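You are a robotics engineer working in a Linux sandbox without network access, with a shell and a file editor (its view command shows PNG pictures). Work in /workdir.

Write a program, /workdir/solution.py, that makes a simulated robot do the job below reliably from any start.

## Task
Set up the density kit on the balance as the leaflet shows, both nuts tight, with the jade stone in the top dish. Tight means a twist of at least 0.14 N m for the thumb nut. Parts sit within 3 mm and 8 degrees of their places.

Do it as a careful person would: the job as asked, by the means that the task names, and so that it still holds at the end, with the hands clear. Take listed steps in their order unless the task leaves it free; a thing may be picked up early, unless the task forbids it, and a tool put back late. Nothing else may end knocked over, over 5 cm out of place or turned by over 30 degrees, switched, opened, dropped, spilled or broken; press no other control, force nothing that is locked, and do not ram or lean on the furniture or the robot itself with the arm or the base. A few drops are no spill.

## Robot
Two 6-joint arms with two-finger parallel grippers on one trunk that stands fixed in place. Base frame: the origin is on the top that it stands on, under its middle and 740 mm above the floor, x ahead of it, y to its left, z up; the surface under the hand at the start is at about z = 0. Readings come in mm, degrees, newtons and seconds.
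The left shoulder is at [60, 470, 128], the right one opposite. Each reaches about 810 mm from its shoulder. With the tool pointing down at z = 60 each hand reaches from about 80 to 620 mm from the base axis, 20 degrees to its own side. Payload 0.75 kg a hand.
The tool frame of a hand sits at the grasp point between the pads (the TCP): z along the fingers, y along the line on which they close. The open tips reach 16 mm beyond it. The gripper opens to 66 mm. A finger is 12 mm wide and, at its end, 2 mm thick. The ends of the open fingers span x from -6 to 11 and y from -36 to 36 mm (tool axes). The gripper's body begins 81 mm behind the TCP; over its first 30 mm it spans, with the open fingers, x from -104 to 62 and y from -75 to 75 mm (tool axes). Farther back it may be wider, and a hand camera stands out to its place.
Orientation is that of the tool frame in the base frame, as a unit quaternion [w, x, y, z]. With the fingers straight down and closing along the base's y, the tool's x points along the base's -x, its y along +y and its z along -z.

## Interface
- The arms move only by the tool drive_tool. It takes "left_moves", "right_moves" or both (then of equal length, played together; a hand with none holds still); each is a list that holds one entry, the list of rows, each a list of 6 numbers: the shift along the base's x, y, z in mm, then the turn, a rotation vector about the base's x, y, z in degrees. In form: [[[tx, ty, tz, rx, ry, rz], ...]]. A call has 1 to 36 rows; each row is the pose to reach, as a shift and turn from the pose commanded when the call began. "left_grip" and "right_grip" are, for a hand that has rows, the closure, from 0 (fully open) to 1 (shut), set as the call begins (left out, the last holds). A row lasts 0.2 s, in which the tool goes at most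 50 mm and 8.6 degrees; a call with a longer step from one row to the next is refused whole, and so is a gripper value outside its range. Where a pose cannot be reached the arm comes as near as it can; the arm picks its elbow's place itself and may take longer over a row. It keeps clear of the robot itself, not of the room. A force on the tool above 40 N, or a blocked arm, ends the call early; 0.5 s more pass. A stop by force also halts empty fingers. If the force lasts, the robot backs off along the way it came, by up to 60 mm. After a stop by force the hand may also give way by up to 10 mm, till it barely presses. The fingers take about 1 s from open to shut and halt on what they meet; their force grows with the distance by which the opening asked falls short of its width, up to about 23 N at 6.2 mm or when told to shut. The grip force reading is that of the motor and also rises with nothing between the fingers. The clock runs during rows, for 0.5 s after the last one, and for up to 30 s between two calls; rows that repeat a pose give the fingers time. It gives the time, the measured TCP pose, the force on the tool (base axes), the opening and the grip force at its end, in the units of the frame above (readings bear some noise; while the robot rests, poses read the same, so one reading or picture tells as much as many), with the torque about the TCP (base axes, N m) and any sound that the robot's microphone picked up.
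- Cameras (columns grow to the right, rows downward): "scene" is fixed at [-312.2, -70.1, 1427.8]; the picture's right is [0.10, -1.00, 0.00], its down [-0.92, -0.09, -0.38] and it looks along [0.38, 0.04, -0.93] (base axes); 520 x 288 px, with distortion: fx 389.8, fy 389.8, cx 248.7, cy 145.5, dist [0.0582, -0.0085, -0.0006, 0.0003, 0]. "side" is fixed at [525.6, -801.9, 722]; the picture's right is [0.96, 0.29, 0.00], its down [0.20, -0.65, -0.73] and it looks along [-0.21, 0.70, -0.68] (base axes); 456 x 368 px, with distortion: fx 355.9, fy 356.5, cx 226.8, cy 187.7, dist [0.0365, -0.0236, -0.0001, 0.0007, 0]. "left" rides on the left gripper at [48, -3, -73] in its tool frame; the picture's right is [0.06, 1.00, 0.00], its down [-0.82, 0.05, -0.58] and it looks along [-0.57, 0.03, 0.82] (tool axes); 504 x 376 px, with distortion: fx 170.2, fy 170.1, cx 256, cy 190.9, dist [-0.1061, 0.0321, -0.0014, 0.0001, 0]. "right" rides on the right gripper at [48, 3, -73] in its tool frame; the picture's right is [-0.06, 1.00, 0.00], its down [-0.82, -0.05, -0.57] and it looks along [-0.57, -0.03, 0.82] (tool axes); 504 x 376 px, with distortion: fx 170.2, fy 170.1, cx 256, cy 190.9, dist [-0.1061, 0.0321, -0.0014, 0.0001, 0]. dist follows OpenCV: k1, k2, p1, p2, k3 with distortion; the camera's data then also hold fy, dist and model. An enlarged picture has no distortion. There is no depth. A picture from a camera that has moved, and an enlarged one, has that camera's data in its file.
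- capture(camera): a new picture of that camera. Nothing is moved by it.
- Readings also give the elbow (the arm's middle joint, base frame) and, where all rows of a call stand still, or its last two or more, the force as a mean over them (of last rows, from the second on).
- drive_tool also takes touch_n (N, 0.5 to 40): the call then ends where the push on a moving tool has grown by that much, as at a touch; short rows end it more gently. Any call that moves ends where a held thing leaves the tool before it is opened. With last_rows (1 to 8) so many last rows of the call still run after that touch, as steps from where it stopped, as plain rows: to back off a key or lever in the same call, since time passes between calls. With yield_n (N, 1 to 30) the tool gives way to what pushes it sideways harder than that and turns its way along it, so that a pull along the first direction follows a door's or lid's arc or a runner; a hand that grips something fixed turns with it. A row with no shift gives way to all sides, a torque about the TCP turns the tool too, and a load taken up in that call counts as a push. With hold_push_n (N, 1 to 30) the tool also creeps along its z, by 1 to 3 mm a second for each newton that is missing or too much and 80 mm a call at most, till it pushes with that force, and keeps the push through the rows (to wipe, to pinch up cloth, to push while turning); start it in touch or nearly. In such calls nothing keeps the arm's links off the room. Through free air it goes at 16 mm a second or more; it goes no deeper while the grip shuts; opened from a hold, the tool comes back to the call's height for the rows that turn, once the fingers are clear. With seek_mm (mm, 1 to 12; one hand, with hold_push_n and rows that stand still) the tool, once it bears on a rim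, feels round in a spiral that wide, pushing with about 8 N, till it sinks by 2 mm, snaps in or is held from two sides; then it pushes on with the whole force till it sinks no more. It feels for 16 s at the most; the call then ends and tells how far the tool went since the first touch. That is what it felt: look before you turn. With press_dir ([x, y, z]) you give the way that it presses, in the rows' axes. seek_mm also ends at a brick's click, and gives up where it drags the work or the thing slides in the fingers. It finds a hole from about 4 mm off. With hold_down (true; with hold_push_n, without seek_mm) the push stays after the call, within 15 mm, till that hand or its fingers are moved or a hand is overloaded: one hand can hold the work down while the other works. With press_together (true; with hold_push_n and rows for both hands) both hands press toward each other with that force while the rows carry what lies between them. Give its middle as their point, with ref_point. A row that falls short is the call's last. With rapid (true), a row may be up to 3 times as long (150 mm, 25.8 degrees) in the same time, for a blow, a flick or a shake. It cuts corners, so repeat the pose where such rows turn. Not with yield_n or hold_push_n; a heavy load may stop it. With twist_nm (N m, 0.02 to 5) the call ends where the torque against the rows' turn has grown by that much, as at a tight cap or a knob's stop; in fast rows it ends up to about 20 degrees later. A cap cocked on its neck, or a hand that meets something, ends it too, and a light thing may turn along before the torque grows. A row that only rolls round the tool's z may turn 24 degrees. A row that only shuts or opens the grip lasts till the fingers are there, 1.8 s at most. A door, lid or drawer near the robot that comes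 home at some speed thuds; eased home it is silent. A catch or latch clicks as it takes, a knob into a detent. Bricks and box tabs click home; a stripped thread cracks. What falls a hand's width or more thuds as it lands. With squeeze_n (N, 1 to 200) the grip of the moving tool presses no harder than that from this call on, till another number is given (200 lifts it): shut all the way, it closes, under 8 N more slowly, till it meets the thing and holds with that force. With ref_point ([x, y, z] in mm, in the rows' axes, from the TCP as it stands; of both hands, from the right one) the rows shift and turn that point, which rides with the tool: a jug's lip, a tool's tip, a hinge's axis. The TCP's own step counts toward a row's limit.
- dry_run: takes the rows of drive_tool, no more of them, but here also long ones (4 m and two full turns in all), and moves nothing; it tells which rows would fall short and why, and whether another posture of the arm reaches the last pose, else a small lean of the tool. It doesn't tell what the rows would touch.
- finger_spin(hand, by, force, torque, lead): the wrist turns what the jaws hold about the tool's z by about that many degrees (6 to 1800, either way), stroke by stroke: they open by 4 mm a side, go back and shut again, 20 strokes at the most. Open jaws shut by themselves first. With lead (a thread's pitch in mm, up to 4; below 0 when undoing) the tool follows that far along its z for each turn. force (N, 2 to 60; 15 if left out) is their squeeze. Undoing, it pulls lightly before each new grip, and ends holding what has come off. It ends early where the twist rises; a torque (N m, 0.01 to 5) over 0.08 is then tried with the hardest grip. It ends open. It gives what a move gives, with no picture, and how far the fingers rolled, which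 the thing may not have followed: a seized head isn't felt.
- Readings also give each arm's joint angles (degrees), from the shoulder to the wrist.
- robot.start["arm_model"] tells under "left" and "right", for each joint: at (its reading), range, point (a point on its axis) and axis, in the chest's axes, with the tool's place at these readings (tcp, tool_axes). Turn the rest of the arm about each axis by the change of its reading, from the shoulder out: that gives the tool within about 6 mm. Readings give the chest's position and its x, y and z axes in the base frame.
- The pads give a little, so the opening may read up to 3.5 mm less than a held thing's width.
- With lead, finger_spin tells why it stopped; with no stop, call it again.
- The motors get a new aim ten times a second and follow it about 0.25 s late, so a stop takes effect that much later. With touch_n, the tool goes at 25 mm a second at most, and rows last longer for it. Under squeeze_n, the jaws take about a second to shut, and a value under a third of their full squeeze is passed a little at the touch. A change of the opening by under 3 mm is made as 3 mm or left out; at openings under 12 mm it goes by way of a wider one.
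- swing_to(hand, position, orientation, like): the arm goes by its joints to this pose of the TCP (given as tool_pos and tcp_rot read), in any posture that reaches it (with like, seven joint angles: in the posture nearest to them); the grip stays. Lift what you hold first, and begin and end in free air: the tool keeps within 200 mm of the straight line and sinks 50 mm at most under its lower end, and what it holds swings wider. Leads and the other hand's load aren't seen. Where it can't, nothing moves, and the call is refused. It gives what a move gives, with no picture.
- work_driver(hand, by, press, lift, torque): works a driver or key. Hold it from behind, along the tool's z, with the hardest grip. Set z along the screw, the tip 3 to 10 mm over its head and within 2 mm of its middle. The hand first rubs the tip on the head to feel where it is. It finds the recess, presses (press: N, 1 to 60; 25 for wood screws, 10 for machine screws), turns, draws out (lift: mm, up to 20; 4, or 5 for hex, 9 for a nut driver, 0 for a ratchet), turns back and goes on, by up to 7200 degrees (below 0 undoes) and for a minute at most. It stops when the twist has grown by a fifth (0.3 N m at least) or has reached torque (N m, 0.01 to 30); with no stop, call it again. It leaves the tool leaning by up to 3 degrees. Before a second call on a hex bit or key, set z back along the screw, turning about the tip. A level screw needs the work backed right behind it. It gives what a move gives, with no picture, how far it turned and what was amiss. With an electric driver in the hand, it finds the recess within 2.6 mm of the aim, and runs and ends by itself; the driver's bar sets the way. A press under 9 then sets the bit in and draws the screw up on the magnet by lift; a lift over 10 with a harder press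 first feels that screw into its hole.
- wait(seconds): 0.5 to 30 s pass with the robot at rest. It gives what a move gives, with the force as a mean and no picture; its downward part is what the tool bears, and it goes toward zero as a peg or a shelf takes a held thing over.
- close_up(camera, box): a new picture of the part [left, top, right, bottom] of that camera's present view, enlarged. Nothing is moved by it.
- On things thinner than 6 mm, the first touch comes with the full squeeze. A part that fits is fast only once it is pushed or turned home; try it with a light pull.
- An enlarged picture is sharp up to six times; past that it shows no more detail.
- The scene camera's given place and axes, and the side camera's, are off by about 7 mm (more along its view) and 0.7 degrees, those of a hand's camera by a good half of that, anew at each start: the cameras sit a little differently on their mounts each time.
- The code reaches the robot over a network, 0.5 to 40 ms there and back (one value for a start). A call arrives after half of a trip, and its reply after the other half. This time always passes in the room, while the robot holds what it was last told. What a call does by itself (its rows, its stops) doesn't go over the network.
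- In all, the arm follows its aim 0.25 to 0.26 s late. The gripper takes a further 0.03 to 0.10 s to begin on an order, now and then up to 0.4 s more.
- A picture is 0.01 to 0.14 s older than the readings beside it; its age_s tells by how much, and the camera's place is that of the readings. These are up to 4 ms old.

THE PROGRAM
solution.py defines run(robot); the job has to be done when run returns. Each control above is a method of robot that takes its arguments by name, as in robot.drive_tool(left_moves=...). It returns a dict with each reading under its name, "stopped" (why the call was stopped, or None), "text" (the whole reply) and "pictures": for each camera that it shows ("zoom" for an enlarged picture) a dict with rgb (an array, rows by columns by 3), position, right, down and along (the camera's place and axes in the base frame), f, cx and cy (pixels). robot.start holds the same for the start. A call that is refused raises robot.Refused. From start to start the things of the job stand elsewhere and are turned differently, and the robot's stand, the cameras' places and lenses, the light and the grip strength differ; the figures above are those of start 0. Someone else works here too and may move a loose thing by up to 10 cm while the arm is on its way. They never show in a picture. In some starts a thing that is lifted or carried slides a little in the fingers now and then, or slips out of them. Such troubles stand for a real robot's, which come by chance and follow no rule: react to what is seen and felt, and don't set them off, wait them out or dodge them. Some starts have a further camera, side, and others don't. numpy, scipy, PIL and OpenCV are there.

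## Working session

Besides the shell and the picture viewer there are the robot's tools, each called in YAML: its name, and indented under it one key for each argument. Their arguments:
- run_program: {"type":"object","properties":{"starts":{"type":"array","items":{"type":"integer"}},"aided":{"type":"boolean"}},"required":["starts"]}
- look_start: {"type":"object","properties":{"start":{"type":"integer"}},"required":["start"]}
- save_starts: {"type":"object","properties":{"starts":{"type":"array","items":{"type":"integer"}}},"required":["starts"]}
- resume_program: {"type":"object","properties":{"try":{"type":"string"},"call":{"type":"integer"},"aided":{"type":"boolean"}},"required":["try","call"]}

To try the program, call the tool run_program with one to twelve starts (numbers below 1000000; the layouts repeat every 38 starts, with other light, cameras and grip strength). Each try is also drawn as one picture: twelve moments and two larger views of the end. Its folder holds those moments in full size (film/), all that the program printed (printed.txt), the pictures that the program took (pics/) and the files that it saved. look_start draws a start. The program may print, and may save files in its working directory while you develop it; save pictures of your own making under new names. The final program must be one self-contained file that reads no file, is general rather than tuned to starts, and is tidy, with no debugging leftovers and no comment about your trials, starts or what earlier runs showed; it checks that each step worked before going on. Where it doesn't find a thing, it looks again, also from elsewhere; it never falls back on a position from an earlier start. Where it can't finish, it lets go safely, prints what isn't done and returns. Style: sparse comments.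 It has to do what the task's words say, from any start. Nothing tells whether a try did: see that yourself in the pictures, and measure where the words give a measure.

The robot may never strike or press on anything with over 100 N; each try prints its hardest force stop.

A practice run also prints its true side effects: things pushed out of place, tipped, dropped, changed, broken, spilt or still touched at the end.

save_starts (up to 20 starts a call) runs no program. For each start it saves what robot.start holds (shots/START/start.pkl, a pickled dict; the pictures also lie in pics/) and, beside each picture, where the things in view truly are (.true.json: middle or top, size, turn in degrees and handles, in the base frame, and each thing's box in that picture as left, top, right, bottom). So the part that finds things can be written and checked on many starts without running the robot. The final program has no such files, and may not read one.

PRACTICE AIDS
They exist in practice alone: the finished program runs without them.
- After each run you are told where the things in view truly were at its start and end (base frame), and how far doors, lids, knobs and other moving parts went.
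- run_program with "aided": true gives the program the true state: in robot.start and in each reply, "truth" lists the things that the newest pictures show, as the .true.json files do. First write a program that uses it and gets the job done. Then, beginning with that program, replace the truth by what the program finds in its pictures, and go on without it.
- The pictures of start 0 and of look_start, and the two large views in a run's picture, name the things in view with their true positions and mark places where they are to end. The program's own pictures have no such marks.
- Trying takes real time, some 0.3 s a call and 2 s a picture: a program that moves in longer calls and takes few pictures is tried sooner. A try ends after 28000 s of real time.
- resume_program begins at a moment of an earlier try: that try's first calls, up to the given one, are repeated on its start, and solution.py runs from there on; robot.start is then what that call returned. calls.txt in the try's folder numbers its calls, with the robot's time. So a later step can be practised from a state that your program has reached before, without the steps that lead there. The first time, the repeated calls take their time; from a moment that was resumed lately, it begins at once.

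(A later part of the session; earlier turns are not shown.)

```bash
cd /workdir; cat src/a_kin.py; cat src/b_vision.py
```

```text
from types import SimpleNamespace

import cv2
import numpy as np
from scipy.spatial import ConvexHull
from scipy.spatial.transform import Rotation

# ---------------------------------------------------------------- poses (4x4, mm and degrees)
UP = np.array([0.0, 0.0, 1.0])


def unit(v):
    v = np.asarray(v, float)
    return v / np.maximum(np.linalg.norm(v, axis=-1, keepdims=True), 1e-12)


def norm(v):
    return float(np.linalg.norm(v))


def wrap(a, period=360.0):
    return (a + period / 2) % period - period / 2


def pose(p=(0, 0, 0), R=None):
    T = np.eye(4)
    T[:3, 3] = p
    if R is not None:
        T[:3, :3] = R
    return T


def shift(x=0.0, y=0.0, z=0.0):
    return pose((x, y, z))


def turn(v):
    return pose(R=cv2.Rodrigues(np.radians(np.asarray(v, float)))[0])


def _axis_turn(a, i, j):
    c, s = np.cos(np.radians(a)), np.sin(np.radians(a))
    T = np.eye(4)
    T[i, i] = T[j, j] = c
    T[j, i], T[i, j] = s, -s
    return T


def rx(a):
    return _axis_turn(a, 1, 2)


def ry(a):
    return _axis_turn(a, 2, 0)


def rz(a):
    return _axis_turn(a, 0, 1)


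def inv(T):
    return pose(-T[:3, :3].T @ T[:3, 3], T[:3, :3].T)


def apply(T, P):
    return np.asarray(P, float) @ T[:3, :3].T + T[:3, 3]


def rotvec(T):
    return Rotation.from_matrix(T[:3, :3]).as_rotvec(degrees=True)


def diff(A, B):
    """Shift and turn, in the outer frame, that take pose B to pose A."""
    return np.r_[A[:3, 3] - B[:3, 3], rotvec(A[:3, :3] @ B[:3, :3].T)]


def moved(T, d):
    return pose(T[:3, 3] + d[:3], turn(d[3:])[:3, :3] @ T[:3, :3])


def yaw_of(T):
    return float(np.degrees(np.arctan2(T[1, 0] - T[0, 1], T[0, 0] + T[1, 1])))


def angle(a, b):
    return float(np.degrees(np.arccos(np.clip(unit(a) @ unit(b), -1, 1))))


def from_quat(p, q):
    return pose(p, Rotation.from_quat([q[1], q[2], q[3], q[0]]).as_matrix())


def to_quat(T):
    x, y, z, w = Rotation.from_matrix(T[:3, :3]).as_quat()
    return [float(w), float(x), float(y), float(z)]


# ---------------------------------------------------------------- the arms' geometry
UPPER, FORE, HAND = (59.55, 0, 300.0), 300.0, 199.7
Q_LOW = np.array([-175, -104, 2, -175, -105, -175.0])
Q_HIGH = np.array([175, 70, 178, 175, 126, 175.0])


def chain(base, q):
    """Frames of the six joints and of the TCP."""
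    out, T = [], pose(base)
    for step in (rz(q[0]), ry(q[1]), pose(UPPER) @ ry(q[2]), shift(z=FORE) @ rz(q[3]), ry(q[4]), rz(q[5]),
                 shift(z=HAND)):
        T = T @ step
        out.append(T)
    return out


def fk(base, q):
    return chain(base, q)[-1]


def jacobian(base, q):
    """TCP shift (mm) and turn (degrees) for one degree of each joint."""
    F = chain(base, q)
    axes = np.array([F[j][:3, k] for j, k in enumerate((2, 1, 1, 2, 1, 2))])
    arms = F[6][:3, 3] - np.array([f[:3, 3] for f in F[:6]])
    return np.vstack([np.radians(np.cross(axes, arms)).T, axes.T])


def ik(base, T, near=None):
    """Elbow-up joint angles for a TCP pose, or None out of reach."""
    w = T[:3, 3] - HAND * T[:3, 2] - base
    up, r, d = np.hypot(UPPER[0], UPPER[2]), np.hypot(w[0], w[1]), norm(w)
    if not 60 < d < up + FORE - 0.2:
        return None
    inner = np.degrees(np.arccos((up * up + d * d - FORE * FORE) / (2 * up * d)))
    bend = 180 - np.degrees(np.arccos((up * up + FORE * FORE - d * d) / (2 * up * FORE)))
    crook = np.degrees(np.arctan2(UPPER[0], UPPER[2]))
    q1 = np.degrees(np.arctan2(w[1], w[0]))
    q2 = np.degrees(np.arctan2(r, w[2])) - inner - crook
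    q3 = bend + crook
    M = (rz(q1) @ ry(q2 + q3))[:3, :3].T @ T[:3, :3]
    q5 = np.degrees(np.arccos(np.clip(M[2, 2], -1, 1)))
    q4 = np.degrees(np.arctan2(M[1, 2], M[0, 2]))
    q6 = np.degrees(np.arctan2(M[2, 1], -M[2, 0]))
    q = np.array([q1, q2, q3, q4, q5, q6])
    if near is not None:
        if near[4] < 0:
            q[3:] = q4 + 180, -q5, q6 + 180
        q[[3, 5]] = near[[3, 5]] + wrap(q[[3, 5]] - near[[3, 5]])
    return q


# ---------------------------------------------------------------- solid models
class Shape:
    """Edges to match in pictures, and convex solids that hide things and take up room."""

    def __init__(self):
        self.rows, self.cones, self.solids, self.count_edges = [], [], [], 0
        self._edges = self._skin = None

    def count(self, length):
        return max(3, int(round(length / 0.8)))

    def _add(self, P, D, A, B, ds, w):
        n = len(P)
        cols = [np.broadcast_to(np.asarray(c, float), (n, 3)) for c in (P, D, A, B)]
        self.rows.append(np.hstack(cols + [np.full((n, 3), (ds, w, self.count_edges))]))
        self.count_edges += 1

    def line(self, a, b, n1, n2=None, w=1.0):
        a, b = np.asarray(a, float), np.asarray(b, float)
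        n = self.count(norm(b - a))
        P = a + np.outer((np.arange(n) + 0.5) / n, b - a)
        self._add(P, unit(b - a), n1, n1 if n2 is None else n2, norm(b - a) / n, w)

    def loop(self, corners, normal=UP, w=1.0):
        for a, b in zip(corners, np.roll(corners, -1, axis=0)):
            self.line(a, b, normal, w=w)

    def circle(self, T, r, z, n1=(0, 1), n2=None, w=1.0, arc=(0, 360)):
        """A circle round T's z; the faces' normals are given as (outward, upward)."""
        span = np.radians(arc[1] - arc[0])
        n = max(self.count(span * r), int(span * 6))
        a = np.radians(arc[0]) + span * (np.arange(n) + 0.5) / n
        R = T[:3, :3]
        out = np.c_[np.cos(a), np.sin(a)] @ R[:, :2].T
        A, B = (m[0] * out + m[1] * R[:, 2] for m in (n1, n1 if n2 is None else n2))
        self._add(T[:3, 3] + r * out + z * R[:, 2], np.cross(R[:, 2], out), A, B, span * r / n, w)

    def lathe(self, profile, T=np.eye(4), w=1.0, solid=True, skip=()):
        """A turned body; the profile of (radius, height) runs up the outside and in over the top."""
        p = np.asarray(profile, float)
        d = unit(np.diff(p, axis=0))
        N = np.c_[d[:, 1], -d[:, 0]]
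        floor = min(z for i, (r, z) in enumerate(p) if i == p[:, 1].argmax() or i > p[:, 1].argmax() and i not in skip)
        for i, (r, z) in enumerate(p):
            if r > 0 and i not in skip:
                self.circle(T, r, z, N[max(i - 1, 0)], N[min(i, len(N) - 1)], w)
        for (r0, z0), (r1, z1) in zip(p[:-1], p[1:]):
            if z1 - z0 > 0.05:
                if z1 - z0 > 1.6:
                    self.cones.append((T, r0, z0, r1, z1, w, self.count(z1 - z0)))
                if solid and z0 < floor:
                    self.rod(min(r0, r1), z0, min(z1, floor), T)

    def rod(self, r, z0, z1, T=np.eye(4)):
        self.solids.append(('rod', inv(T), r, z0, z1))

    def hull(self, points, w=1.0, solid=True, keep=None):
        """A convex body. keep(a, b) picks the edges that show."""
        P = np.asarray(points, float)
        H = ConvexHull(P)
        if solid:
            self.solids.append(('hull', np.unique(H.equations.round(6), axis=0), P))
        found = []
        for i, near in enumerate(H.neighbors if w else ()):
            for j in near[near > i]:
                if H.equations[i, :3] @ H.equations[j, :3] < 0.999:
                    found.append((*sorted(set(H.simplices[i]) & set(H.simplices[j])), i, j))
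        for a, b, i, j in sorted(found):
            if keep is None or keep(P[a], P[b]):
                self.line(P[a], P[b], H.equations[i, :3], H.equations[j, :3], w)

    def box(self, xs, ys, zs, **more):
        self.hull([(x, y, z) for x in xs for y in ys for z in zs], **more)

    def edges(self, eye):
        """Rows of point, tangent, two face normals, spacing, weight and edge number, as seen from eye."""
        if self._edges is None:
            self._edges = np.vstack(self.rows) if self.rows else np.zeros((0, 15))
        out = [self._edges]
        for k, (T, r0, z0, r1, z1, w, n) in enumerate(self.cones):
            e = apply(inv(T), eye)
            reach = r0 + (r1 - r0) * (e[2] - z0) / (z1 - z0)
            half = np.arccos(np.clip(reach / max(np.hypot(e[0], e[1]), 1e-6), -1, 1))
            for s in (0, 1):
                a = np.arctan2(e[1], e[0]) + (2 * s - 1) * half
                A, B = apply(T, [[r * np.cos(a), r * np.sin(a), z] for r, z in ((r0, z0), (r1, z1))])
                P = A + np.outer((np.arange(n) + 0.5) / n, B - A)
                v = unit(eye - P)
                tail = (norm(B - A) / n, w * (0.2 < half < 2.9), self.count_edges + 2 * k + s)
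                out.append(np.hstack([P, np.tile(unit(B - A), (n, 1)), v, -v, np.tile(tail, (n, 1))]))
        return np.vstack(out)

    def hides(self, P, eye, inset=0.12):
        """Whether the sight lines from the points to the eye pass through a solid."""
        hit = np.zeros(len(P), bool)
        V = eye - P
        with np.errstate(divide='ignore', invalid='ignore'):
            for s in self.solids:
                if s[0] == 'hull':
                    rate = V @ s[1][:, :3].T
                    t = -(P @ s[1][:, :3].T + s[1][:, 3] + inset) / np.where(rate == 0, 1e-12, rate)
                    lo = np.where(rate < 0, t, 0).max(1)
                    hi = np.where(rate >= 0, t, 1).min(1)
                else:
                    p, v = apply(s[1], P), V @ s[1][:3, :3].T + 1e-9
                    a, b = (v[:, :2] ** 2).sum(1), (p[:, :2] * v[:, :2]).sum(1)
                    root = np.sqrt(b * b - a * ((p[:, :2] ** 2).sum(1) - (s[2] - inset) ** 2))
                    t0, t1 = (s[3] + inset - p[:, 2]) / v[:, 2], (s[4] - inset - p[:, 2]) / v[:, 2]
                    lo = np.maximum((-b - root) / a, np.minimum(t0, t1))
                    hi = np.minimum((-b + root) / a, np.maximum(t0, t1))
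                hit |= np.maximum(lo, 0) < np.minimum(hi, 1)
        return hit

    def distance(self, P):
        """About how far the points lie outside the solids."""
        d = np.full(len(P), 1e3)
        for s in self.solids:
            if s[0] == 'hull':
                d = np.minimum(d, (P @ s[1][:, :3].T + s[1][:, 3]).max(1))
            else:
                p = apply(s[1], P)
                side = np.hypot(p[:, 0], p[:, 1]) - s[2]
                end = np.maximum(s[3] - p[:, 2], p[:, 2] - s[4])
                d = np.minimum(d, np.where((side > 0) & (end > 0), np.hypot(side, end), np.maximum(side, end)))
        return d


# ---------------------------------------------------------------- pictures
class Picture:
    def __init__(self, data):
        self.rgb = np.ascontiguousarray(data['rgb'])
        self.h, self.w = self.rgb.shape[:2]
        self.f = np.array([data['f'], data.get('fy', data['f'])])
        self.c = np.array([data['cx'], data['cy']])
        self.dist = np.array(data.get('dist', np.zeros(5)), float)
        U, _, Vt = np.linalg.svd(np.c_[data['right'], data['down'], data['along']])
        self.given = pose(data['position'], U @ Vt)
        # The square root evens out the grain between light and dark parts.
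        self.img = cv2.GaussianBlur(np.sqrt(self.rgb.astype(np.float32) + 12) * 22, (0, 0), 0.6)
        self.grain = max(0.25, float(np.median(np.abs(np.diff(self.img[::3], axis=1)))))
        self._slopes = {}

    def project(self, P):
        """Pixels of points given in the camera's frame."""
        z = np.maximum(P[..., 2], 1e-3)
        x, y = np.clip(P[..., 0] / z, -9, 9), np.clip(P[..., 1] / z, -9, 9)
        if self.dist.any():
            k1, k2, p1, p2, k3 = self.dist
            r2 = np.minimum(x * x + y * y, 5.0 if k2 >= 0 else 1.5)
            g = 1 + r2 * (k1 + r2 * (k2 + r2 * k3))
            x, y = x * g + 2 * p1 * x * y + p2 * (r2 + 2 * x * x), y * g + p1 * (r2 + 2 * y * y) + 2 * p2 * x * y
        return np.stack([x, y], -1) * self.f + self.c

    def inside(self, u, margin=3):
        return ((u > margin) & (u < np.array([self.w, self.h]) - 1 - margin)).all(-1)

    def pick(self, img, u):
        flat = np.asarray(u, np.float32).reshape(u.shape[0], -1, 2)
        return cv2.remap(img, flat, None, cv2.INTER_LINEAR, borderMode=cv2.BORDER_REPLICATE)

    def slopes(self, blur):
        """How surely an edge runs through each pixel, for normals in 12 directions."""
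        if blur not in self._slopes:
            g = cv2.GaussianBlur(self.img, (0, 0), 0.9)
            gx, gy = (cv2.Sobel(g, cv2.CV_32F, i, 1 - i, ksize=3) / 8 for i in (1, 0))
            xx, xy, yy = (cv2.GaussianBlur(m.mean(2), (0, 0), 0.8) for m in (gx * gx, gx * gy, gy * gy))
            total = xx + yy + (0.7 * self.grain) ** 2
            maps = []
            for a in np.radians(np.arange(12) * 30.0):
                m = np.maximum((xx - yy) * np.cos(a) + 2 * xy * np.sin(a), 0) / total
                m = m * m * (0.5 + 0.5 * total / (total + 9))
                if blur:
                    m = cv2.GaussianBlur(cv2.dilate(m, np.ones((2 * blur + 1,) * 2, np.uint8)), (0, 0), 0.6 * blur)
                maps.append(m - 0.5 * cv2.blur(m, (25 + 8 * blur,) * 2))
            self._slopes[blur] = np.array(maps)
        return self._slopes[blur]


def outline(pic, shape, T, others=(), gap=4.0):
    """Visible edge points of a shape whose pose in the camera's frame is T; others are (shape, pose)."""
    eye = inv(T)[:3, 3]
    E = shape.edges(eye)
    v = unit(eye - E[:, :3])
    f1, f2 = (v * E[:, 6:9]).sum(1), (v * E[:, 9:12]).sum(1)
    P = apply(T, E[:, :3])
    u = pic.project(P)
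    t = (pic.project(apply(T, E[:, :3] + 0.05 * E[:, 3:6])) - u) / 0.05
    speed = np.linalg.norm(t, axis=1)
    ok = (np.maximum(f1, f2) > 0.03) & (P[:, 2] > 15) & pic.inside(u) & (E[:, 13] > 0)
    run = np.cumsum(speed * E[:, 12] * ok) / gap
    i = np.flatnonzero(ok & (np.diff(np.floor(run), prepend=-1) > 0))
    i = i[~shape.hides(E[i, :3], eye)]
    for other, S in others:
        if len(i):
            i = i[~other.hides(apply(inv(S), P[i]), inv(S)[:3, 3], -0.6)]
    t = unit(t[i])
    weight = E[i, 13] * np.where(np.minimum(f1, f2)[i] < 0, 1.0, 0.7)
    return SimpleNamespace(index=i, X=E[i, :3], u=u[i], t=t, n=np.c_[-t[:, 1], t[:, 0]], w=weight,
                           edge=E[i, 14].astype(int), scale=pic.f[0] / P[i, 2])


def edges_near(pic, o, reach, most=5):
    """For each outline point: offsets and strengths of the picture's edges along its normal."""
    d = np.arange(-reach - 1.5, reach + 1.51, 0.5)
    along = np.array([-2.0, -1.0, 0.0, 1.0, 2.0])
    u = (o.u[:, None, None] + d[:, None, None] * o.n[:, None, None] + along[:, None] * o.t[:, None, None])
    strip = pic.pick(pic.img, u).reshape(len(o.u), len(d), len(along), 3).mean(2)
    g = np.sqrt(((strip[:, 3:] + strip[:, 2:-1] - strip[:, 1:-2] - strip[:, :-3]) ** 2).mean(2)) / 2
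    left, mid, right = g[:, :-2], g[:, 1:-1], g[:, 2:]
    peak = np.where((mid > left) & (mid >= right), mid, 0)
    at = d[2:-3] + 0.25 + 0.25 * (right - left) / np.maximum(2 * mid - left - right, 1e-6)
    top = np.argsort(-peak, axis=1)[:, :most]
    at, peak = np.take_along_axis(at, top, 1), np.take_along_axis(peak, top, 1)
    sure = peak ** 3 / (peak ** 3 + (1.3 * pic.grain) ** 3)
    sure = sure * (0.45 + 0.55 * peak / (peak + 6))
    return np.where(peak > 0, at, 0), sure * pic.inside(o.u[:, None] + at[..., None] * o.n[:, None], 1)


def twist(x):
    return pose(x[:3], turn(x[3:])[:3, :3])


def untwist(T):
    return np.r_[T[:3, 3], rotvec(T)]


def pixel_rates(pic, T, o):
    """Shift of the outline along its normals for a small twist of the shape in its own frame."""
    P = apply(T, o.X)
    G = np.stack([((pic.project(P + 0.01 * T[:3, k]) - o.u) * o.n).sum(1) for k in range(3)], 1) / 0.01
    return np.hstack([G, np.radians(np.cross(o.X, G))])


def solve_edges(J, at, sure, w, info, mean, spreads):
    """Annealed robust fit of the parameters x, so that J x meets the edges; info and mean are the prior."""
    x = np.zeros(J.shape[1])
    for s in spreads:
        p = sure * np.exp(-0.5 * ((at - (J @ x)[:, None]) / s) ** 2)
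        total = p.sum(1)
        target = (p * at).sum(1) / np.maximum(total, 1e-9)
        weight = w * total / (total + 0.25) / (s * s + 0.3)
        H = J.T @ (J * weight[:, None])
        x = np.linalg.solve(H + info, J.T @ (weight * target) + info @ mean)
    return x, H, total, target


def group_outline(pic, group, T, others, gap=4.0):
    """The outline of several (shape, pose) that move as one, in the group's frame."""
    placed = [(s, T @ L) for s, L in group]
    parts = []
    for k, (s, L) in enumerate(group):
        o = outline(pic, s, T @ L, placed[:k] + placed[k + 1:] + list(others), gap)
        o.X, o.edge, o.part = apply(L, o.X), o.edge + 1000 * k, np.full(len(o.w), k)
        parts.append(vars(o))
    return SimpleNamespace(**{key: np.concatenate([p[key] for p in parts]) for key in parts[0]})


def candidates(pic, o, T, cov, keep=5, limit=12000):
    """Twists within the prior at which the outline lies best on edges."""
    if len(o.w) > 220:
        i = np.linspace(0, len(o.w) - 1, 220).astype(int)
        o = SimpleNamespace(**{k: v[i] for k, v in vars(o).items()})
    J, L = pixel_rates(pic, T, o), np.linalg.cholesky(cov + 1e-9 * np.eye(6))
    value, V = np.linalg.eigh(L.T @ J.T @ J @ L / len(J))
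    px = np.sqrt(np.maximum(value, 1e-12))
    for blur in (0, 1, 2, 3, 5, 8):
        step = 1.0 + 0.9 * blur
        half = np.round(2.8 * px / step).astype(int)
        if np.prod(2.0 * half + 1) < 2.5 * limit:
            break
    if not half.any():
        return [np.zeros(6)], blur
    half = np.minimum(half, 30)
    Z = np.stack(np.meshgrid(*[np.arange(-h, h + 1) * step / s for h, s in zip(half, px)]), -1).reshape(-1, 6)
    Z = Z[(Z ** 2).sum(1) < 11]
    x = Z @ (L @ V).T
    maps = pic.slopes(blur)
    way = np.round(np.degrees(np.arctan2(o.n[:, 1], o.n[:, 0])) / 15).astype(int) % 12
    score = np.empty(len(x))
    for a in range(0, len(x), 1500):
        R = T[:3, :3] @ Rotation.from_rotvec(x[a:a + 1500, 3:], degrees=True).as_matrix()
        P = o.X @ R.transpose(0, 2, 1) + apply(T, x[a:a + 1500, :3])[:, None]
        u = np.round(pic.project(P.astype(np.float32))).astype(int)
        got = maps[way, np.clip(u[..., 1], 0, pic.h - 1), np.clip(u[..., 0], 0, pic.w - 1)]
        score[a:a + 1500] = np.where(pic.inside(u, 1), got, 0.05) @ o.w / o.w.sum()
    score -= 0.003 * (Z ** 2).sum(1)
    out = []
    for _ in range(keep):
        b = int(score.argmax())
        if out and score[b] < 0.55 * top:
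            break
        top = score[b] if not out else top
        out.append(x[b])
        score[np.linalg.norm((Z - Z[b]) * px, axis=1) < 2.2 * step] = -9
    return out, blur


def refine(views, group, T0, info, x0, spread):
    """Fit the group's pose to the edges in views, each a (picture, camera's pose, hiding shapes)."""
    T = T0 @ twist(x0)
    for spreads in ([spread, spread, 0.7 * spread], [0.6 * spread + 0.3, 1.1, 0.9], [0.9, 0.7, 0.6, 0.6]):
        rows = []
        for pic, C, others in views:
            o = group_outline(pic, group, inv(C) @ T, [(s, inv(C) @ S) for s, S in others])
            if len(o.w) > 2:
                crowd = np.bincount(o.edge)[o.edge]
                rows.append((pixel_rates(pic, inv(C) @ T, o), *edges_near(pic, o, np.ceil(2.2 * spreads[0] + 1)),
                             o.w, 1 / (1 + crowd / 12)))
        if sum(len(r[0]) for r in rows) < 6:
            return None
        J, at, sure, w, share = (np.concatenate(c) for c in zip(*rows))
        x, H, total, target = solve_edges(J, at, sure, w * share, info, untwist(inv(T) @ T0), spreads)
        T = T @ twist(x)
    met = (sure * np.exp(-0.5 * ((at - (J @ x)[:, None]) / 0.75) ** 2)).max(1)
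    off = untwist(inv(T0) @ T)
    return SimpleNamespace(T=T, H=H, score=float(met @ (w * share) / (w @ share)), count=len(w),
                           odd=float(off @ info @ off))


def fit(views, group, T0, cov, keep=4):
    """Search the first view for the group near the pose T0, then refine in all."""
    pic, C, others = views[0]
    o = group_outline(pic, group, inv(C) @ T0, [(s, inv(C) @ S) for s, S in others])
    if len(o.w) < 8:
        return None
    starts, blur = candidates(pic, o, inv(C) @ T0, cov, keep)
    info = np.linalg.inv(cov + 1e-6 * np.eye(6))
    fits = [f for f in (refine(views, group, T0, info, x, 1.5 + 0.9 * blur) for x in starts) if f]
    return max(fits, key=lambda f: f.score - 0.004 * f.odd, default=None)


def adjoint(T):
    """Turns a twist in the frame T into the same motion in the outer frame."""
    R, (x, y, z) = T[:3, :3], np.radians(T[:3, 3])
    return np.block([[R, np.array([[0, -z, y], [z, 0, -x], [-y, x, 0]]) @ R], [np.zeros((3, 3)), R]])


def spread(*s):
    return np.diag(np.square(np.asarray(s, float)))
```

```bash
cd /workdir; cat exp_common.py exp4.py an1.py dev.py m_bal.py m_parts.py truth.py mont.py sheet.py cal_fit.py cal_data.py
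```

```text
import faulthandler; faulthandler.dump_traceback_later(2400, exit=True)
import pickle
LOG=[]
def strip(r):
    return {k:v for k,v in r.items() if k!='pictures'}
class Raw:
    def __init__(s,robot,h):
        s.robot,s.h=robot,h; s.base=np.array([60,470 if h=='left' else -470,128.]); s.r=robot.start
        s.cmd=s.read()
    def read(s): return from_quat(s.r[s.h+'_tool_pos'],s.r[s.h+'_tcp_rot'])
    def swing(s,T):
        s.r=s.robot.swing_to(hand=s.h,position=list(map(float,T[:3,3])),orientation=to_quat(T)); s.cmd=T
        LOG.append(dict(kind='swing',h=s.h,cmd=T,r=strip(s.r)))
    def go(s,T,step=30,hold=0,tag='',**k):
        d=diff(T,s.cmd); n=int(max(1,np.ceil(norm(d[:3])/step),np.ceil(norm(d[3:])/7)))
        if n>34:
            s.go(moved(s.cmd,d/2),step); return s.go(T,step,hold,tag,**k)
        rows=[list(map(float,d*(i+1)/n)) for i in range(n)]; rows+= [rows[-1]]*hold
        s.r=s.robot.drive_tool(**{s.h+'_moves':[rows]},**k); s.cmd=T
        LOG.append(dict(kind='go',h=s.h,cmd=T,r=strip(s.r),tag=tag))
        if s.r['stopped']: print('STOP',s.r['text'])
    def shot(s,tag='',box=None,cam=None):
        cam=cam or s.h
        p=s.robot.capture(camera=cam)['pictures'][cam] if box is None else s.robot.close_up(camera=cam,box=[float(b) for b in box])['pictures']['zoom']
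        LOG.append(dict(kind='shot',h=s.h,cam=cam,cmd=s.cmd,r=strip(s.r),pic=p,tag=tag,box=box)); return p
def dump(robot):
    pickle.dump(dict(start=robot.start,log=LOG),open('log.pkl','wb'))
DOWN=ry(180)
def run(robot):
    rng=np.random.default_rng(0)
    A=Raw(robot,'right')
    T=pose([300,-50,170])@ry(-20)@DOWN
    A.swing(pose([300,-50,220])@ry(-20)@DOWN); A.go(T)
    q0=ik(A.base,T); mid=np.array([0,-1.2,-.45,0,.1,0])
    for j in (0,1,2,3,4):
        for s in(1,-1):
            for a in np.r_[3,3+0.08*np.arange(1,13)]:
                q=q0.copy(); q[j]+=s*a; A.go(fk(A.base,q),tag='st%d%+d'%(j,s))
        A.go(fk(A.base,q0))
    for j in (2,4):
        for s in(1,-1):
            for a in(.4,.5,.6,.7,.8,.9,1,1.2,1.4):
                q=ik(A.base,A.read())+mid; A.go(fk(A.base,q),tag='mid')
                q2=q.copy(); q2[j]+=s*a
                A.r=robot.drive_tool(right_moves=[[list(map(float,diff(fk(A.base,q2),A.cmd))),[0.]*6]])
                LOG.append(dict(kind='go',h='right',cmd=A.cmd,r=strip(A.r),tag='pulse%d %+.1f'%(j,s*a)))
    for i in range(10): A.go(A.cmd,tag='rest',hold=4)
    dump(robot)
import pickle,sys
exec(open('src/a_kin.py').read())
np.set_printoptions(precision=2,suppress=True,linewidth=170)
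base=np.array([60,-470,128.])
L=pickle.load(open('runs/005_start1/log.pkl','rb'))['log']
E=[];prev=None
for k,e in enumerate(L):
    r=e['r']; T=from_quat(r['right_tool_pos'],r['right_tcp_rot']); qr=np.array(r['right_joint angles'])[[0,1,3,4,5,6]]
    q=ik(base,T,qr); qc=ik(base,e['cmd'],qr)
    E.append(np.r_[diff(T,fk(base,qr)),q-qr])
    t=e.get('tag','')
    if k<92 and t.startswith('j'):
        j=int(t[1])
        if j in(0,1,2,4) : print(t,'cmd %.2f q %.2f lag %.2f'%(qc[j],q[j],qc[j]-q[j]),end=' | ')
        if L[k+1].get('tag')!=t: print()
    if 92<=k<112: print(t,'dq',q-prev,'lag',qc-q)
    prev=q
E=np.array(E); print(E.mean(0),E.std(0))
import pickle,glob,sys,os,time
for _f in ['a_kin','b_vision']: exec(open(f'/workdir/src/{_f}.py').read())
from mont import mont
np.set_printoptions(precision=2,suppress=True,linewidth=190)
def shots(run): return [e for e in pickle.load(open(f'/workdir/runs/{run}/log.pkl','rb'))['log'] if e['kind']=='shot']
def draw(pic,os_,txt='',s=2,crop=None,gain=1.0):
    im=cv2.resize(cv2.cvtColor(pic.rgb,cv2.COLOR_RGB2BGR),None,fx=s,fy=s,interpolation=cv2.INTER_CUBIC)
    if gain!=1: im=np.clip(im*float(gain),0,255).astype(np.uint8)
    for k,o in enumerate(os_):
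        for u in o.u: cv2.circle(im,tuple(int(round(a)) for a in ((u+.5)*s-.5)*8),6,[(0,0,255),(0,255,0),(255,255,0),(255,0,255),(0,255,255)][k%5],-1,cv2.LINE_AA,3)
    cv2.putText(im,str(txt),(4,16),0,0.55,(0,255,255),1,cv2.LINE_AA)
    return im
def ray(pic,u):
    K=np.array([[pic.f[0],0,pic.c[0]],[0,pic.f[1],pic.c[1]],[0,0,1]])
    v=cv2.undistortPointsIter(np.array(u,float).reshape(-1,1,2),K,pic.dist,None,None,(3,100,1e-8)).reshape(-1,2)
    return np.c_[v,np.ones(len(v))]
MOUNT={'left':None}
def finger_shape(s=1):
    # rough finger, inner face at y=0, outward is +y*s
    F=Shape()
    F.hull([(x,s*y,z) for x,y,z in [(-7,-1,17),(7,-1,17),(-7,4,17),(7,4,17),(-16,-1,-75),(16,-1,-75),(-16,45,-50),(24,45,-50),(-16,45,-85),(24,45,-85)]],w=0)
    return F
FS={1:finger_shape(1),-1:finger_shape(-1)}
def toolpose(e): return from_quat(e['r'][e['h']+'_tool_pos'],e['r'][e['h']+'_tcp_rot'])
def fingers_cam(e,pic):
    Tc=inv(pic.given)@toolpose(e); w=e['r'][e['h']+'_grip_width']
    return [(FS[s],Tc@shift(y=s*w/2)) for s in(1,-1)]
def arm_cov(e,Tobj,sp=6,sr=3):
    A=adjoint(inv(Tobj)@toolpose(e)); return A@spread(sp,sp,sp,sr,sr,sr)@A.T
class Rec(Shape):
    counts=None;log=None
    def count(s,l):
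        if Rec.counts is not None: return Rec.counts.pop(0)
        n=Shape.count(s,l); Rec.log.append(n); return n
def build(fn,P,counts=None):
    Rec.counts=None if counts is None else list(counts); Rec.log=[]
    s=fn(SimpleNamespace(**P),Rec); return s,Rec.log
def fit_dims(fn,P,free,V,iters=(3,2,1.3,1,.8,.7),sig=2.0,verbose=True):
    """V: list of dict(views=[(pic,others)],T=pose in cam,cov)"""
    P=dict(P); P0=dict(P)
    for s in iters:
        sh,cn=build(fn,P); alt=[build(fn,{**P,k:P[k]+0.02},cn)[0] for k in free]
        n=len(free); N=n+6*len(V); rows=[]; info=np.zeros((N,N)); mean=np.zeros(N)
        info[:n,:n]=np.eye(n)/sig**2; mean[:n]=[P0[k]-P[k] for k in free]
        for i,v in enumerate(V):
            T=v['T']; v.setdefault('T0',T); sl=slice(n+6*i,n+6*i+6)
            info[sl,sl]=np.linalg.inv(v['cov']); mean[sl]=untwist(inv(T)@v['T0'])
            for pic,oth in v['views']:
                o=outline(pic,sh,T,oth,3)
                if len(o.w)<3: continue
                J=np.zeros((len(o.w),N)); J[:,sl]=pixel_rates(pic,T,o); eye=inv(T)[:3,3]
                for k,a in enumerate(alt): J[:,k]=((pic.project(apply(T,a.edges(eye)[o.index,:3]))-o.u)*o.n).sum(1)/0.02
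                rows.append((J,*edges_near(pic,o,np.ceil(2.2*s+1)),o.w/(1+np.bincount(o.edge)[o.edge]/25)))
        J,at,sure,w=(np.concatenate(c) for c in zip(*rows))
        x,H,tot,tg=solve_edges(J,at,sure,w,info,mean,[s,s,.8*s,.8*s])
        for k,key in enumerate(free): P[key]+=x[k]
        for i,v in enumerate(V): v['T']=v['T']@twist(x[n+6*i:n+6*i+6])
    sd=np.sqrt(np.diag(np.linalg.inv(H+info)))
    ww=tot/(tot+.25)
    if verbose: print(' '.join(f'{k}={P[k]:.2f}({sd[i]:.2f})' for i,k in enumerate(free)),'rms %.2f match %.2f'%(np.sqrt((ww*(tg-J@x)**2).sum()/ww.sum()),ww.mean()))
    return P
def show(fn,P,V,out='tmp/a.png',cols=3,s=1.2,which=-1,gain=1.2):
    sh=build(fn,P)[0]
    mont([draw(v['views'][which][0],[outline(v['views'][which][0],sh,v['T'],v['views'][which][1],5)],v.get('tag',''),s,gain=gain) for v in V],out,cols,1)
def start_views(S,ids,fn,P,Tw,zoom=True,sp=6,sr=3,extra=()):
    sh=build(fn,P)[0]; V=[]
    for i in ids:
        e=S[i]; pic=Picture(e['pic']); oth=fingers_cam(e,pic); T0=inv(pic.given)@Tw; cov=arm_cov(e,Tw,sp,sr)
        views=[(pic,oth)]
        if zoom and i+1<len(S) and S[i+1]['box'] is not None: views.append((Picture(S[i+1]['pic']),oth))
        f=fit([(pic,np.eye(4),oth)],[(sh,np.eye(4))]+list(extra),T0,cov,8)
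        print(i,'%.2f'%f.score,end='; ')
        V.append(dict(views=views,T=f.T,cov=cov,tag=i,e=e))
    print(); return V
exec(open('dev.py').read())
def bal(p,Shape):
    S=Shape()
    prof=[(p.back,p.foot),(p.back,p.top),(p.knee,p.top),(p.back-184,p.low),(p.back-184,p.foot)]
    S.hull([(x,y,z) for x in(-100,100) for y,z in prof])
    for y in(-p.sy,p.sy): S.loop([(-p.sl,y-p.sw,p.top),(p.sl,y-p.sw,p.top),(p.sl,y+p.sw,p.top),(-p.sl,y+p.sw,p.top)])
    S.lathe([(p.r,p.top),(p.r,p.sh-p.c),(p.r-p.c,p.sh),(0,p.sh)])
    S.hull([(a*r,b*r,z) for r,z in((p.sq,p.sh),(p.sq,p.pt-p.c2),(p.sq-p.c3,p.pt)) for a in(-1,1) for b in(-1,1)])
    a,b=np.array([p.knee,p.top]),np.array([p.back-184,p.low]); d=unit(b-a); n=(0,d[1],-d[0])
    S.loop([(x,*(a+d*t)) for x,t in((-p.dw,p.d0),(p.dw,p.d0),(p.dw,p.d1),(-p.dw,p.d1))],n)
    return S
PB=dict(back=72,top=42,knee=-76,low=21,sy=58,sl=21,sw=5,r=9,sh=53,c=1,sq=6,pt=64,c2=1.5,c3=1.2,dw=90,d0=3,d1=35,foot=4)
if __name__=='__main__':
    S=shots('006_start1'); Tw=pose([237,-29,0])@rz(89)@shift(y=20)
    V=start_views(S,[0,2,4,6,8,9,10,11,12,13],bal,PB,Tw)
    PB=fit_dims(bal,PB,[k for k in PB if k not in('pt',)],V,iters=(3,2,2,1.3,1,.8,.7),sig=2)
    show(bal,PB,V[:4]+V[6:8],s=1)
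    for v in V:
        e=v['e']; pic=v['views'][0][0]; Ct=Tw@inv(v['T']); Tt=Ct@inv(pic.given)@toolpose(e)
        print(v['tag'],'tool err world',diff(Tt,toolpose(e)),'tool frame',untwist(inv(toolpose(e))@Tt))
exec(open('dev.py').read())
def sq(x,y,a,z,b=None):
    b=a if b is None else b
    return [(x-a,y-b,z),(x+a,y-b,z),(x+a,y+b,z),(x-a,y+b,z)]
def cw(p,Shape):
    S=Shape(); S.lathe([(12-p.c,0),(12,p.c),(12,12-p.c),(12-p.c,12),(p.r+p.c2,12),(p.r,12-p.c2),(p.r,5)],skip=(6,)); return S
def nut(p,Shape):
    S=Shape(); S.lathe([(p.hr,0),(p.hr,p.hz),(11,p.hz),(11,13-p.c),(11-p.c,13),(p.r,13),(p.r,5)],skip=(6,)); return S
def dish(p,Shape):
    S=Shape(); S.lathe([(p.fr,0),(p.fr,p.fz),(17-p.c0,p.z0),(17,p.z0+p.c0),(17,17-p.c),(17-p.c,17),(p.r+p.c2,17),(p.r,17-p.c2),(p.r,p.fl)],skip=(8,)); return S
def frame(p,Shape):
    S=Shape(); e=np.sqrt(14**2-p.w**2)
    for s in(-1,1):
        S.box((s*e,s*92),(-p.w,p.w),(0,p.t),keep=lambda a,b:max(abs(a[0]),abs(b[0]))>20)
        S.lathe([(p.ur,p.t),(p.ur,p.uz-p.uc),(p.ur-p.uc,p.uz),(p.sr,p.uz),(p.sr,151-p.sc),(p.sr-p.sc,151),(0,151)],shift(s*p.ux))
        S.lathe([(p.pr,p.t),(p.pr,p.pz-p.pc),(p.pr-p.pc,p.pz),(0,p.pz)],shift(s*p.px))
        a=np.degrees(np.arcsin(p.w/14))
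        for z,n in((0,(0,-1)),(p.t,(0,1))): S.circle(rz(90-90*s),14,z,(1,0),n,arc=(a,180-a))
    S.rod(14,0,p.t); S.loop(sq(0,0,p.h,p.t)); return S
def bridge(p,Shape):
    S=Shape()
    S.box((-p.w,p.w),(-62,62),(p.d0,p.d1))
    for s in(-1,1):
        S.box((-p.w,p.w),(s*p.li,s*62),(0,p.d0))
        S.lathe([(p.br,p.d1),(p.br,55),(0,55)],shift(0,s*p.by)); S.loop(sq(0,s*p.by,p.h,55))
    S.lathe([(31,p.d0),(31,p.cz),(p.ri+p.c,p.cz),(p.ri,p.cz-p.c),(p.ri,p.d1)],skip=(4,)); return S
def bar(p,Shape):
    S=Shape(); S.box((-64,64),(-p.w,p.w),(0,p.t)); S.circle(np.eye(4),p.R,p.t)
    for s in(-1,1): S.circle(shift(s*p.x),p.r,p.t)
    return S
def post(p,Shape):
    S=Shape(); a=p.a
    S.hull([(x,y,z) for x in(-a,a) for y in(-a,a) for z in(0,78)],keep=lambda A,B:not(A[1]==B[1]==a and A[2]==B[2]==78))
    S.box((-p.aw,p.aw),(a,p.y-np.sqrt(p.R**2-p.aw**2)),(p.z0,78),keep=lambda A,B:A[1]!=B[1])
    S.lathe([(p.R,p.z0),(p.R,78),(p.r,78),(p.r,p.z0)],shift(0,p.y),skip=(3,)); return S
def holder(p,Shape):
    S=Shape(); S.box((-85,85),(-30,30),(0,p.b)); S.box((p.x0,p.x1),(p.wy,30),(p.b,p.s0)); S.box((p.x0,p.x1),(p.y0,30),(p.s0,128))
    S.loop(sq(p.hx,p.hy,p.h,p.b))
    T=shift(p.gx,p.gy); S.lathe([(15,128),(15,p.gz-p.gc),(15-p.gc,p.gz),(p.pr,p.gz),(p.pr,145-p.pc),(p.pr-p.pc,145),(0,145)],T)
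    S.lathe([(p.kr,26),(p.kr,p.kz),(p.kr-1,p.kz)],T); S.lathe([(p.rr,p.kz),(p.rr,p.s0)],T,skip=(0,1))
    T=shift(p.tx,p.ty); S.lathe([(p.tr,128),(p.tr,144-p.tc),(p.tr-p.tc,144),(0,144)],T); S.lathe([(p.sr,p.sz),(p.sr,p.s0)],T,skip=(1,))
    return S
PS=dict(cw=dict(c=.5,r=4,c2=1),nut=dict(hr=7,hz=4,c=.6,r=3),dish=dict(fr=9,fz=7,z0=9,c0=1,c=.6,r=14,c2=1.2,fl=12),
 frame=dict(w=9,t=11,ur=5.5,uz=128,uc=.5,sr=3,sc=.8,ux=50,px=80,pr=3.6,pz=22,pc=1,h=6.3),
 bridge=dict(w=20,d0=35,d1=41,li=54,br=10,by=44,h=4.4,cz=47,ri=27,c=1),bar=dict(w=16,t=10,R=11,x=50,r=3.4),
 post=dict(a=4,aw=4,y=24.5,R=5.5,z0=70,r=3),
 holder=dict(b=20,x0=-20,x1=85,wy=22,s0=120,y0=-30,hx=-62,hy=-6,h=4.5,gx=52,gy=-6,gz=138,gc=.7,pr=3.5,pc=.8,kr=9,kz=34,rr=1.6,tx=-5,ty=-6,tr=5,tc=.7,sr=2.3,sz=60))
PS['cw'].update(c=.5,r=3.9,c2=1.1); PS['nut'].update(hr=7.4,hz=3.7,c=.6,r=2.7); PS['dish'].update(fr=9.6,z0=8.5,c0=1.2,c=.6,r=14,c2=1.4)
PS['frame'].update(w=9,t=12,ur=5,uz=129,uc=.4,sr=2.5,sc=.7,ux=50,px=80,pr=3.5,pz=23,pc=1,h=6.25)
PS['bridge'].update(d0=34,d1=39,li=54,br=9,by=43,h=4.25,cz=45,ri=26.6,c=1); PS['holder'].update(x0=-29,wy=19,s0=120,y0=-28,hx=-65,h=4.3,gz=139,kr=8.5,rr=1.5,pr=4,tc=.8)
if __name__=='__main__':
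  S=shots('006_start1')
  J=dict(cw=([18,20],pose([133,-179,0])),nut=([28,30],pose([264,-330,0])),dish=([32,34],pose([444,-377,0])),frame=([52,54,56,58,60,62],pose([439,178,0])@rz(-98)),
   bridge=([66,68,70,72,74],pose([324,266,0])@rz(19)),bar=([76,78],pose([248,425,0])@rz(-178)),holder=([36,38,40,42,44,46,48,50],pose([431,-245,0])@rz(-93)),
   post=([22,24,26],pose([298,-256,4])@rz(5)@rx(90)@rz(-90)@shift(0,-13,-39)))
  for n in sys.argv[1:]:
    fn=globals()[n]; ids,Tw=J[n]; print(n)
    V=start_views(S,ids,fn,PS[n],Tw,sr=2)
    for v in V:
        v['views']=v['views'][::-1]
        f=fit([(p,np.eye(4),o) for p,o in v['views']],[(build(fn,PS[n])[0],np.eye(4))],v['T'],v['cov']*.15,8)
        if f: v['T']=f.T
        v['T0']=inv(v['views'][0][0].given)@Tw
    if n=='holder': PS[n]=fit_dims(fn,PS[n],['x0','hx','hy','y0'],V,iters=(6,5,4,3,2),sig=4)
    P=fit_dims(fn,PS[n],list(PS[n]),V,iters=(2,1.5,1.3,1,.8,.7,.7),sig=1.0); show(fn,P,V,f'tmp/{n}.png',4,1,0,1.4)
import json,glob
def truth(i):
    T={}
    for f in glob.glob(f'/workdir/shots/{i}/pics/*.true.json'):
        for t in json.load(open(f))['things']:
            T[(t['name'],tuple(t['centre']))]=t
    return list(T.values())
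import sys, cv2, numpy as np
def mont(files, out, cols=2, s=1.0):
    ims=[cv2.imread(f) if isinstance(f,str) else f for f in files]
    ims=[cv2.resize(i,None,fx=s,fy=s,interpolation=cv2.INTER_CUBIC if s>1 else cv2.INTER_AREA) for i in ims]
    h=max(i.shape[0] for i in ims); w=max(i.shape[1] for i in ims)
    rows=(len(ims)+cols-1)//cols
    M=np.zeros((rows*h,cols*w,3),np.uint8)
    for k,i in enumerate(ims):
        M[(k//cols)*h:(k//cols)*h+i.shape[0],(k%cols)*w:(k%cols)*w+i.shape[1]]=i
    cv2.imwrite(out,M)
if __name__=='__main__':
    mont(sys.argv[4:],sys.argv[1],int(sys.argv[2]),float(sys.argv[3]))
import pickle,sys,cv2,numpy as np
from mont import mont
def shots(run): return [e for e in pickle.load(open(f'runs/{run}/log.pkl','rb'))['log'] if e['kind']=='shot']
def bgr(e,txt=None):
    im=cv2.cvtColor(e['pic']['rgb'],cv2.COLOR_RGB2BGR)
    if txt is not None: cv2.putText(im,str(txt),(4,16),0,0.55,(0,0,255),1,cv2.LINE_AA)
    return im
exec(open('dev.py').read())
from scipy.optimize import least_squares
D=pickle.load(open('tmp/cal.pkl','rb'))
def grav(base,q):
    F=chain(base,q); axes=np.array([F[j][:3,k] for j,k in enumerate((2,1,1,2,1,2))])
    ms=[(1,apply(F[1],[30,0,210]),0.8),(2,apply(F[2],[0,0,105]),0.32),(3,apply(F[3],[0,0,-50]),0.41),(4,apply(F[4],[0,0,45]),0.12),(5,apply(F[6],[-12,0,-100]),0.75)]
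    t=np.zeros(6)
    for j in range(6):
        for k,p,m in ms:
            if k>=j: t[j]+=axes[j]@np.cross((p-F[j][:3,3])/1000,[0,0,-9.81*m])
    return t
def run(blocks,verbose=False):
  for name,d in D.items():
    for h in('right','left'):
        R=[r for r in d['rec'] if r['h']==h and r['score']>0.55]; base=np.array([60,470 if h=='left' else -470,128.])
        C0=inv(R[0]['tool'])@R[0]['given']
        for r in R: r['g']=grav(base,r['q']); r['L']=np.linalg.cholesky(np.linalg.inv(np.linalg.inv(r['H']+1e-6*np.eye(6))+spread(.1,.1,.1,.03,.03,.03)))
        sig={'off':[2]*6,'mount':[4,4,4,1.5,1.5,1.5],'obj':[1,1,.5,.1,.1,.5],'flex':[.01,.5,.5,1,1,1],'sgn':[.01,.5,.5,1,1,1],'dir':[.5]*6,'link':[2]*6,'lag':[.5]*6,'gain':[.02]*6,'base':[2,2,2,.5,.5,.5]}
        bl=['off','mount','obj']+blocks; s=np.concatenate([sig[b] for b in bl])
        def pred(x,r):
            p={b:x[6*i:6*i+6] for i,b in enumerate(bl)}; z=np.zeros(6)
            q=r['q']+p['off']+p.get('flex',z)*r['g']+p.get('sgn',z)*np.tanh(r['g']/GS)+p.get('dir',z)*r['dirn']+p.get('lag',z)*r['lag']+p.get('gain',z)*(r['q']-[0,0,90,0,90,0])
            T=fk(base,q)
            if 'link' in p:
                F=chain(base,q); T=pose(T[:3,3]+F[1][:3,:3]@p['link'][:3]+F[2][:3,:3]@p['link'][3:],T[:3,:3])
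            if 'base' in p: T=pose(base)@twist(p['base'])@pose(-base)@T
            return inv(T@twist(p['mount'])@C0)@d['Tw']@twist(p['obj'])
        def res(x): return np.concatenate([r['L'].T@untwist(inv(r['T'])@pred(x,r)) for r in R]+[x/s])
        x=np.zeros(len(s))
        for it in range(7):
            r0=res(x)
            if it in(0,2): J=np.array([(res(x+np.eye(len(s))[k]*s[k]*1e-3)-r0)/(s[k]*1e-3) for k in range(len(s))]).T
            m=(r0[:6*len(R)].reshape(-1,6)**2).sum(1); w=np.r_[np.repeat(1/(1+m/(10 if it>1 else 1e9)),6),np.ones(len(s))]
            x=x-np.linalg.solve(J.T@(J*w[:,None]),J.T@(w*r0))
        sol=SimpleNamespace(cost=(10*np.log1p(m/10)).sum()+((x/s)**2).sum())
        if verbose: print('    meas sd',np.median([np.sqrt(np.diag(adjoint(C0@r['T'])@np.linalg.inv(r['H'])@adjoint(C0@r['T']).T)) for r in R],0))
        E=np.array([untwist(inv(C0@pred(x,r)@inv(r['T'])@inv(C0))) for r in R])
        print(name,h,len(R),'cost %.0f'%sol.cost,'tool-frame med err',np.median(abs(E),0)*1.48)
        if verbose:
            for i,b in enumerate(bl): print('    ',b,x[6*i:6*i+6])
GS=0.05
if __name__=='__main__':
  for b in ([],['flex'],['flex','sgn'],['flex','link','base','gain']):
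    print(b); run(b)
  run(['flex','sgn'],True)
from m_bal import *
PB.update(back=72,top=41.5,knee=-74,low=19.6,sy=58,sl=20.5,sw=4.6,r=9,sh=53,c=1,sq=6,pt=64,c2=1.2,c3=1.2,dw=90,d0=3.7,d1=38.5,foot=3.8)
out={}; ALL=[]
for run in sys.argv[1:]:
    D=pickle.load(open(f'runs/{run}/log.pkl','rb')); L=D['log']
    b=[t for t in D['start']['truth'] if t['name']=='density balance'][0]
    Tw=pose([*b['centre'][:2],0])@rz(b['yaw'])@shift(y=20); sh=build(bal,PB)[0]; rec=[]
    prev={}; last={}
    for e in L:
        h=e['h']; base=np.array([60,470 if h=='left' else -470,128.])
        q=ik(base,toolpose(e))
        if e['kind']!='shot':
            if h in prev:
                d=q-prev[h]; last[h]=np.where(abs(d)>0.3,np.sign(d),last.get(h,np.zeros(6)))
            prev[h]=q; continue
        if e['tag']=='finger': continue
        pic=Picture(e['pic']); oth=fingers_cam(e,pic); cov=arm_cov(e,Tw)
        f=fit([(pic,np.eye(4),oth)],[(sh,np.eye(4))],inv(pic.given)@Tw,cov,6)
        if f is None: continue
        f=refine([(pic,np.eye(4),oth)],[(sh,np.eye(4))],f.T,np.linalg.inv(cov*9),np.zeros(6),1.5)
        rec.append(dict(h=h,q=q,tool=toolpose(e),given=pic.given,T=f.T,H=f.H,score=f.score,dirn=last[h],tag=e['tag'],lag=ik(base,e['cmd'])-q))
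        if f.score>.6: ALL.append(dict(views=[(pic,oth)],T=f.T,cov=cov*9))
    print(run,np.array([r['score'] for r in rec]))
    out[run]=dict(Tw=Tw,rec=rec)
pickle.dump(out,open('tmp/cal.pkl','wb'))
fit_dims(bal,PB,[k for k in PB if k not in('pt','c','c2','c3','sq')],ALL[::2],iters=(1.3,1,.8,.7),sig=2)
```

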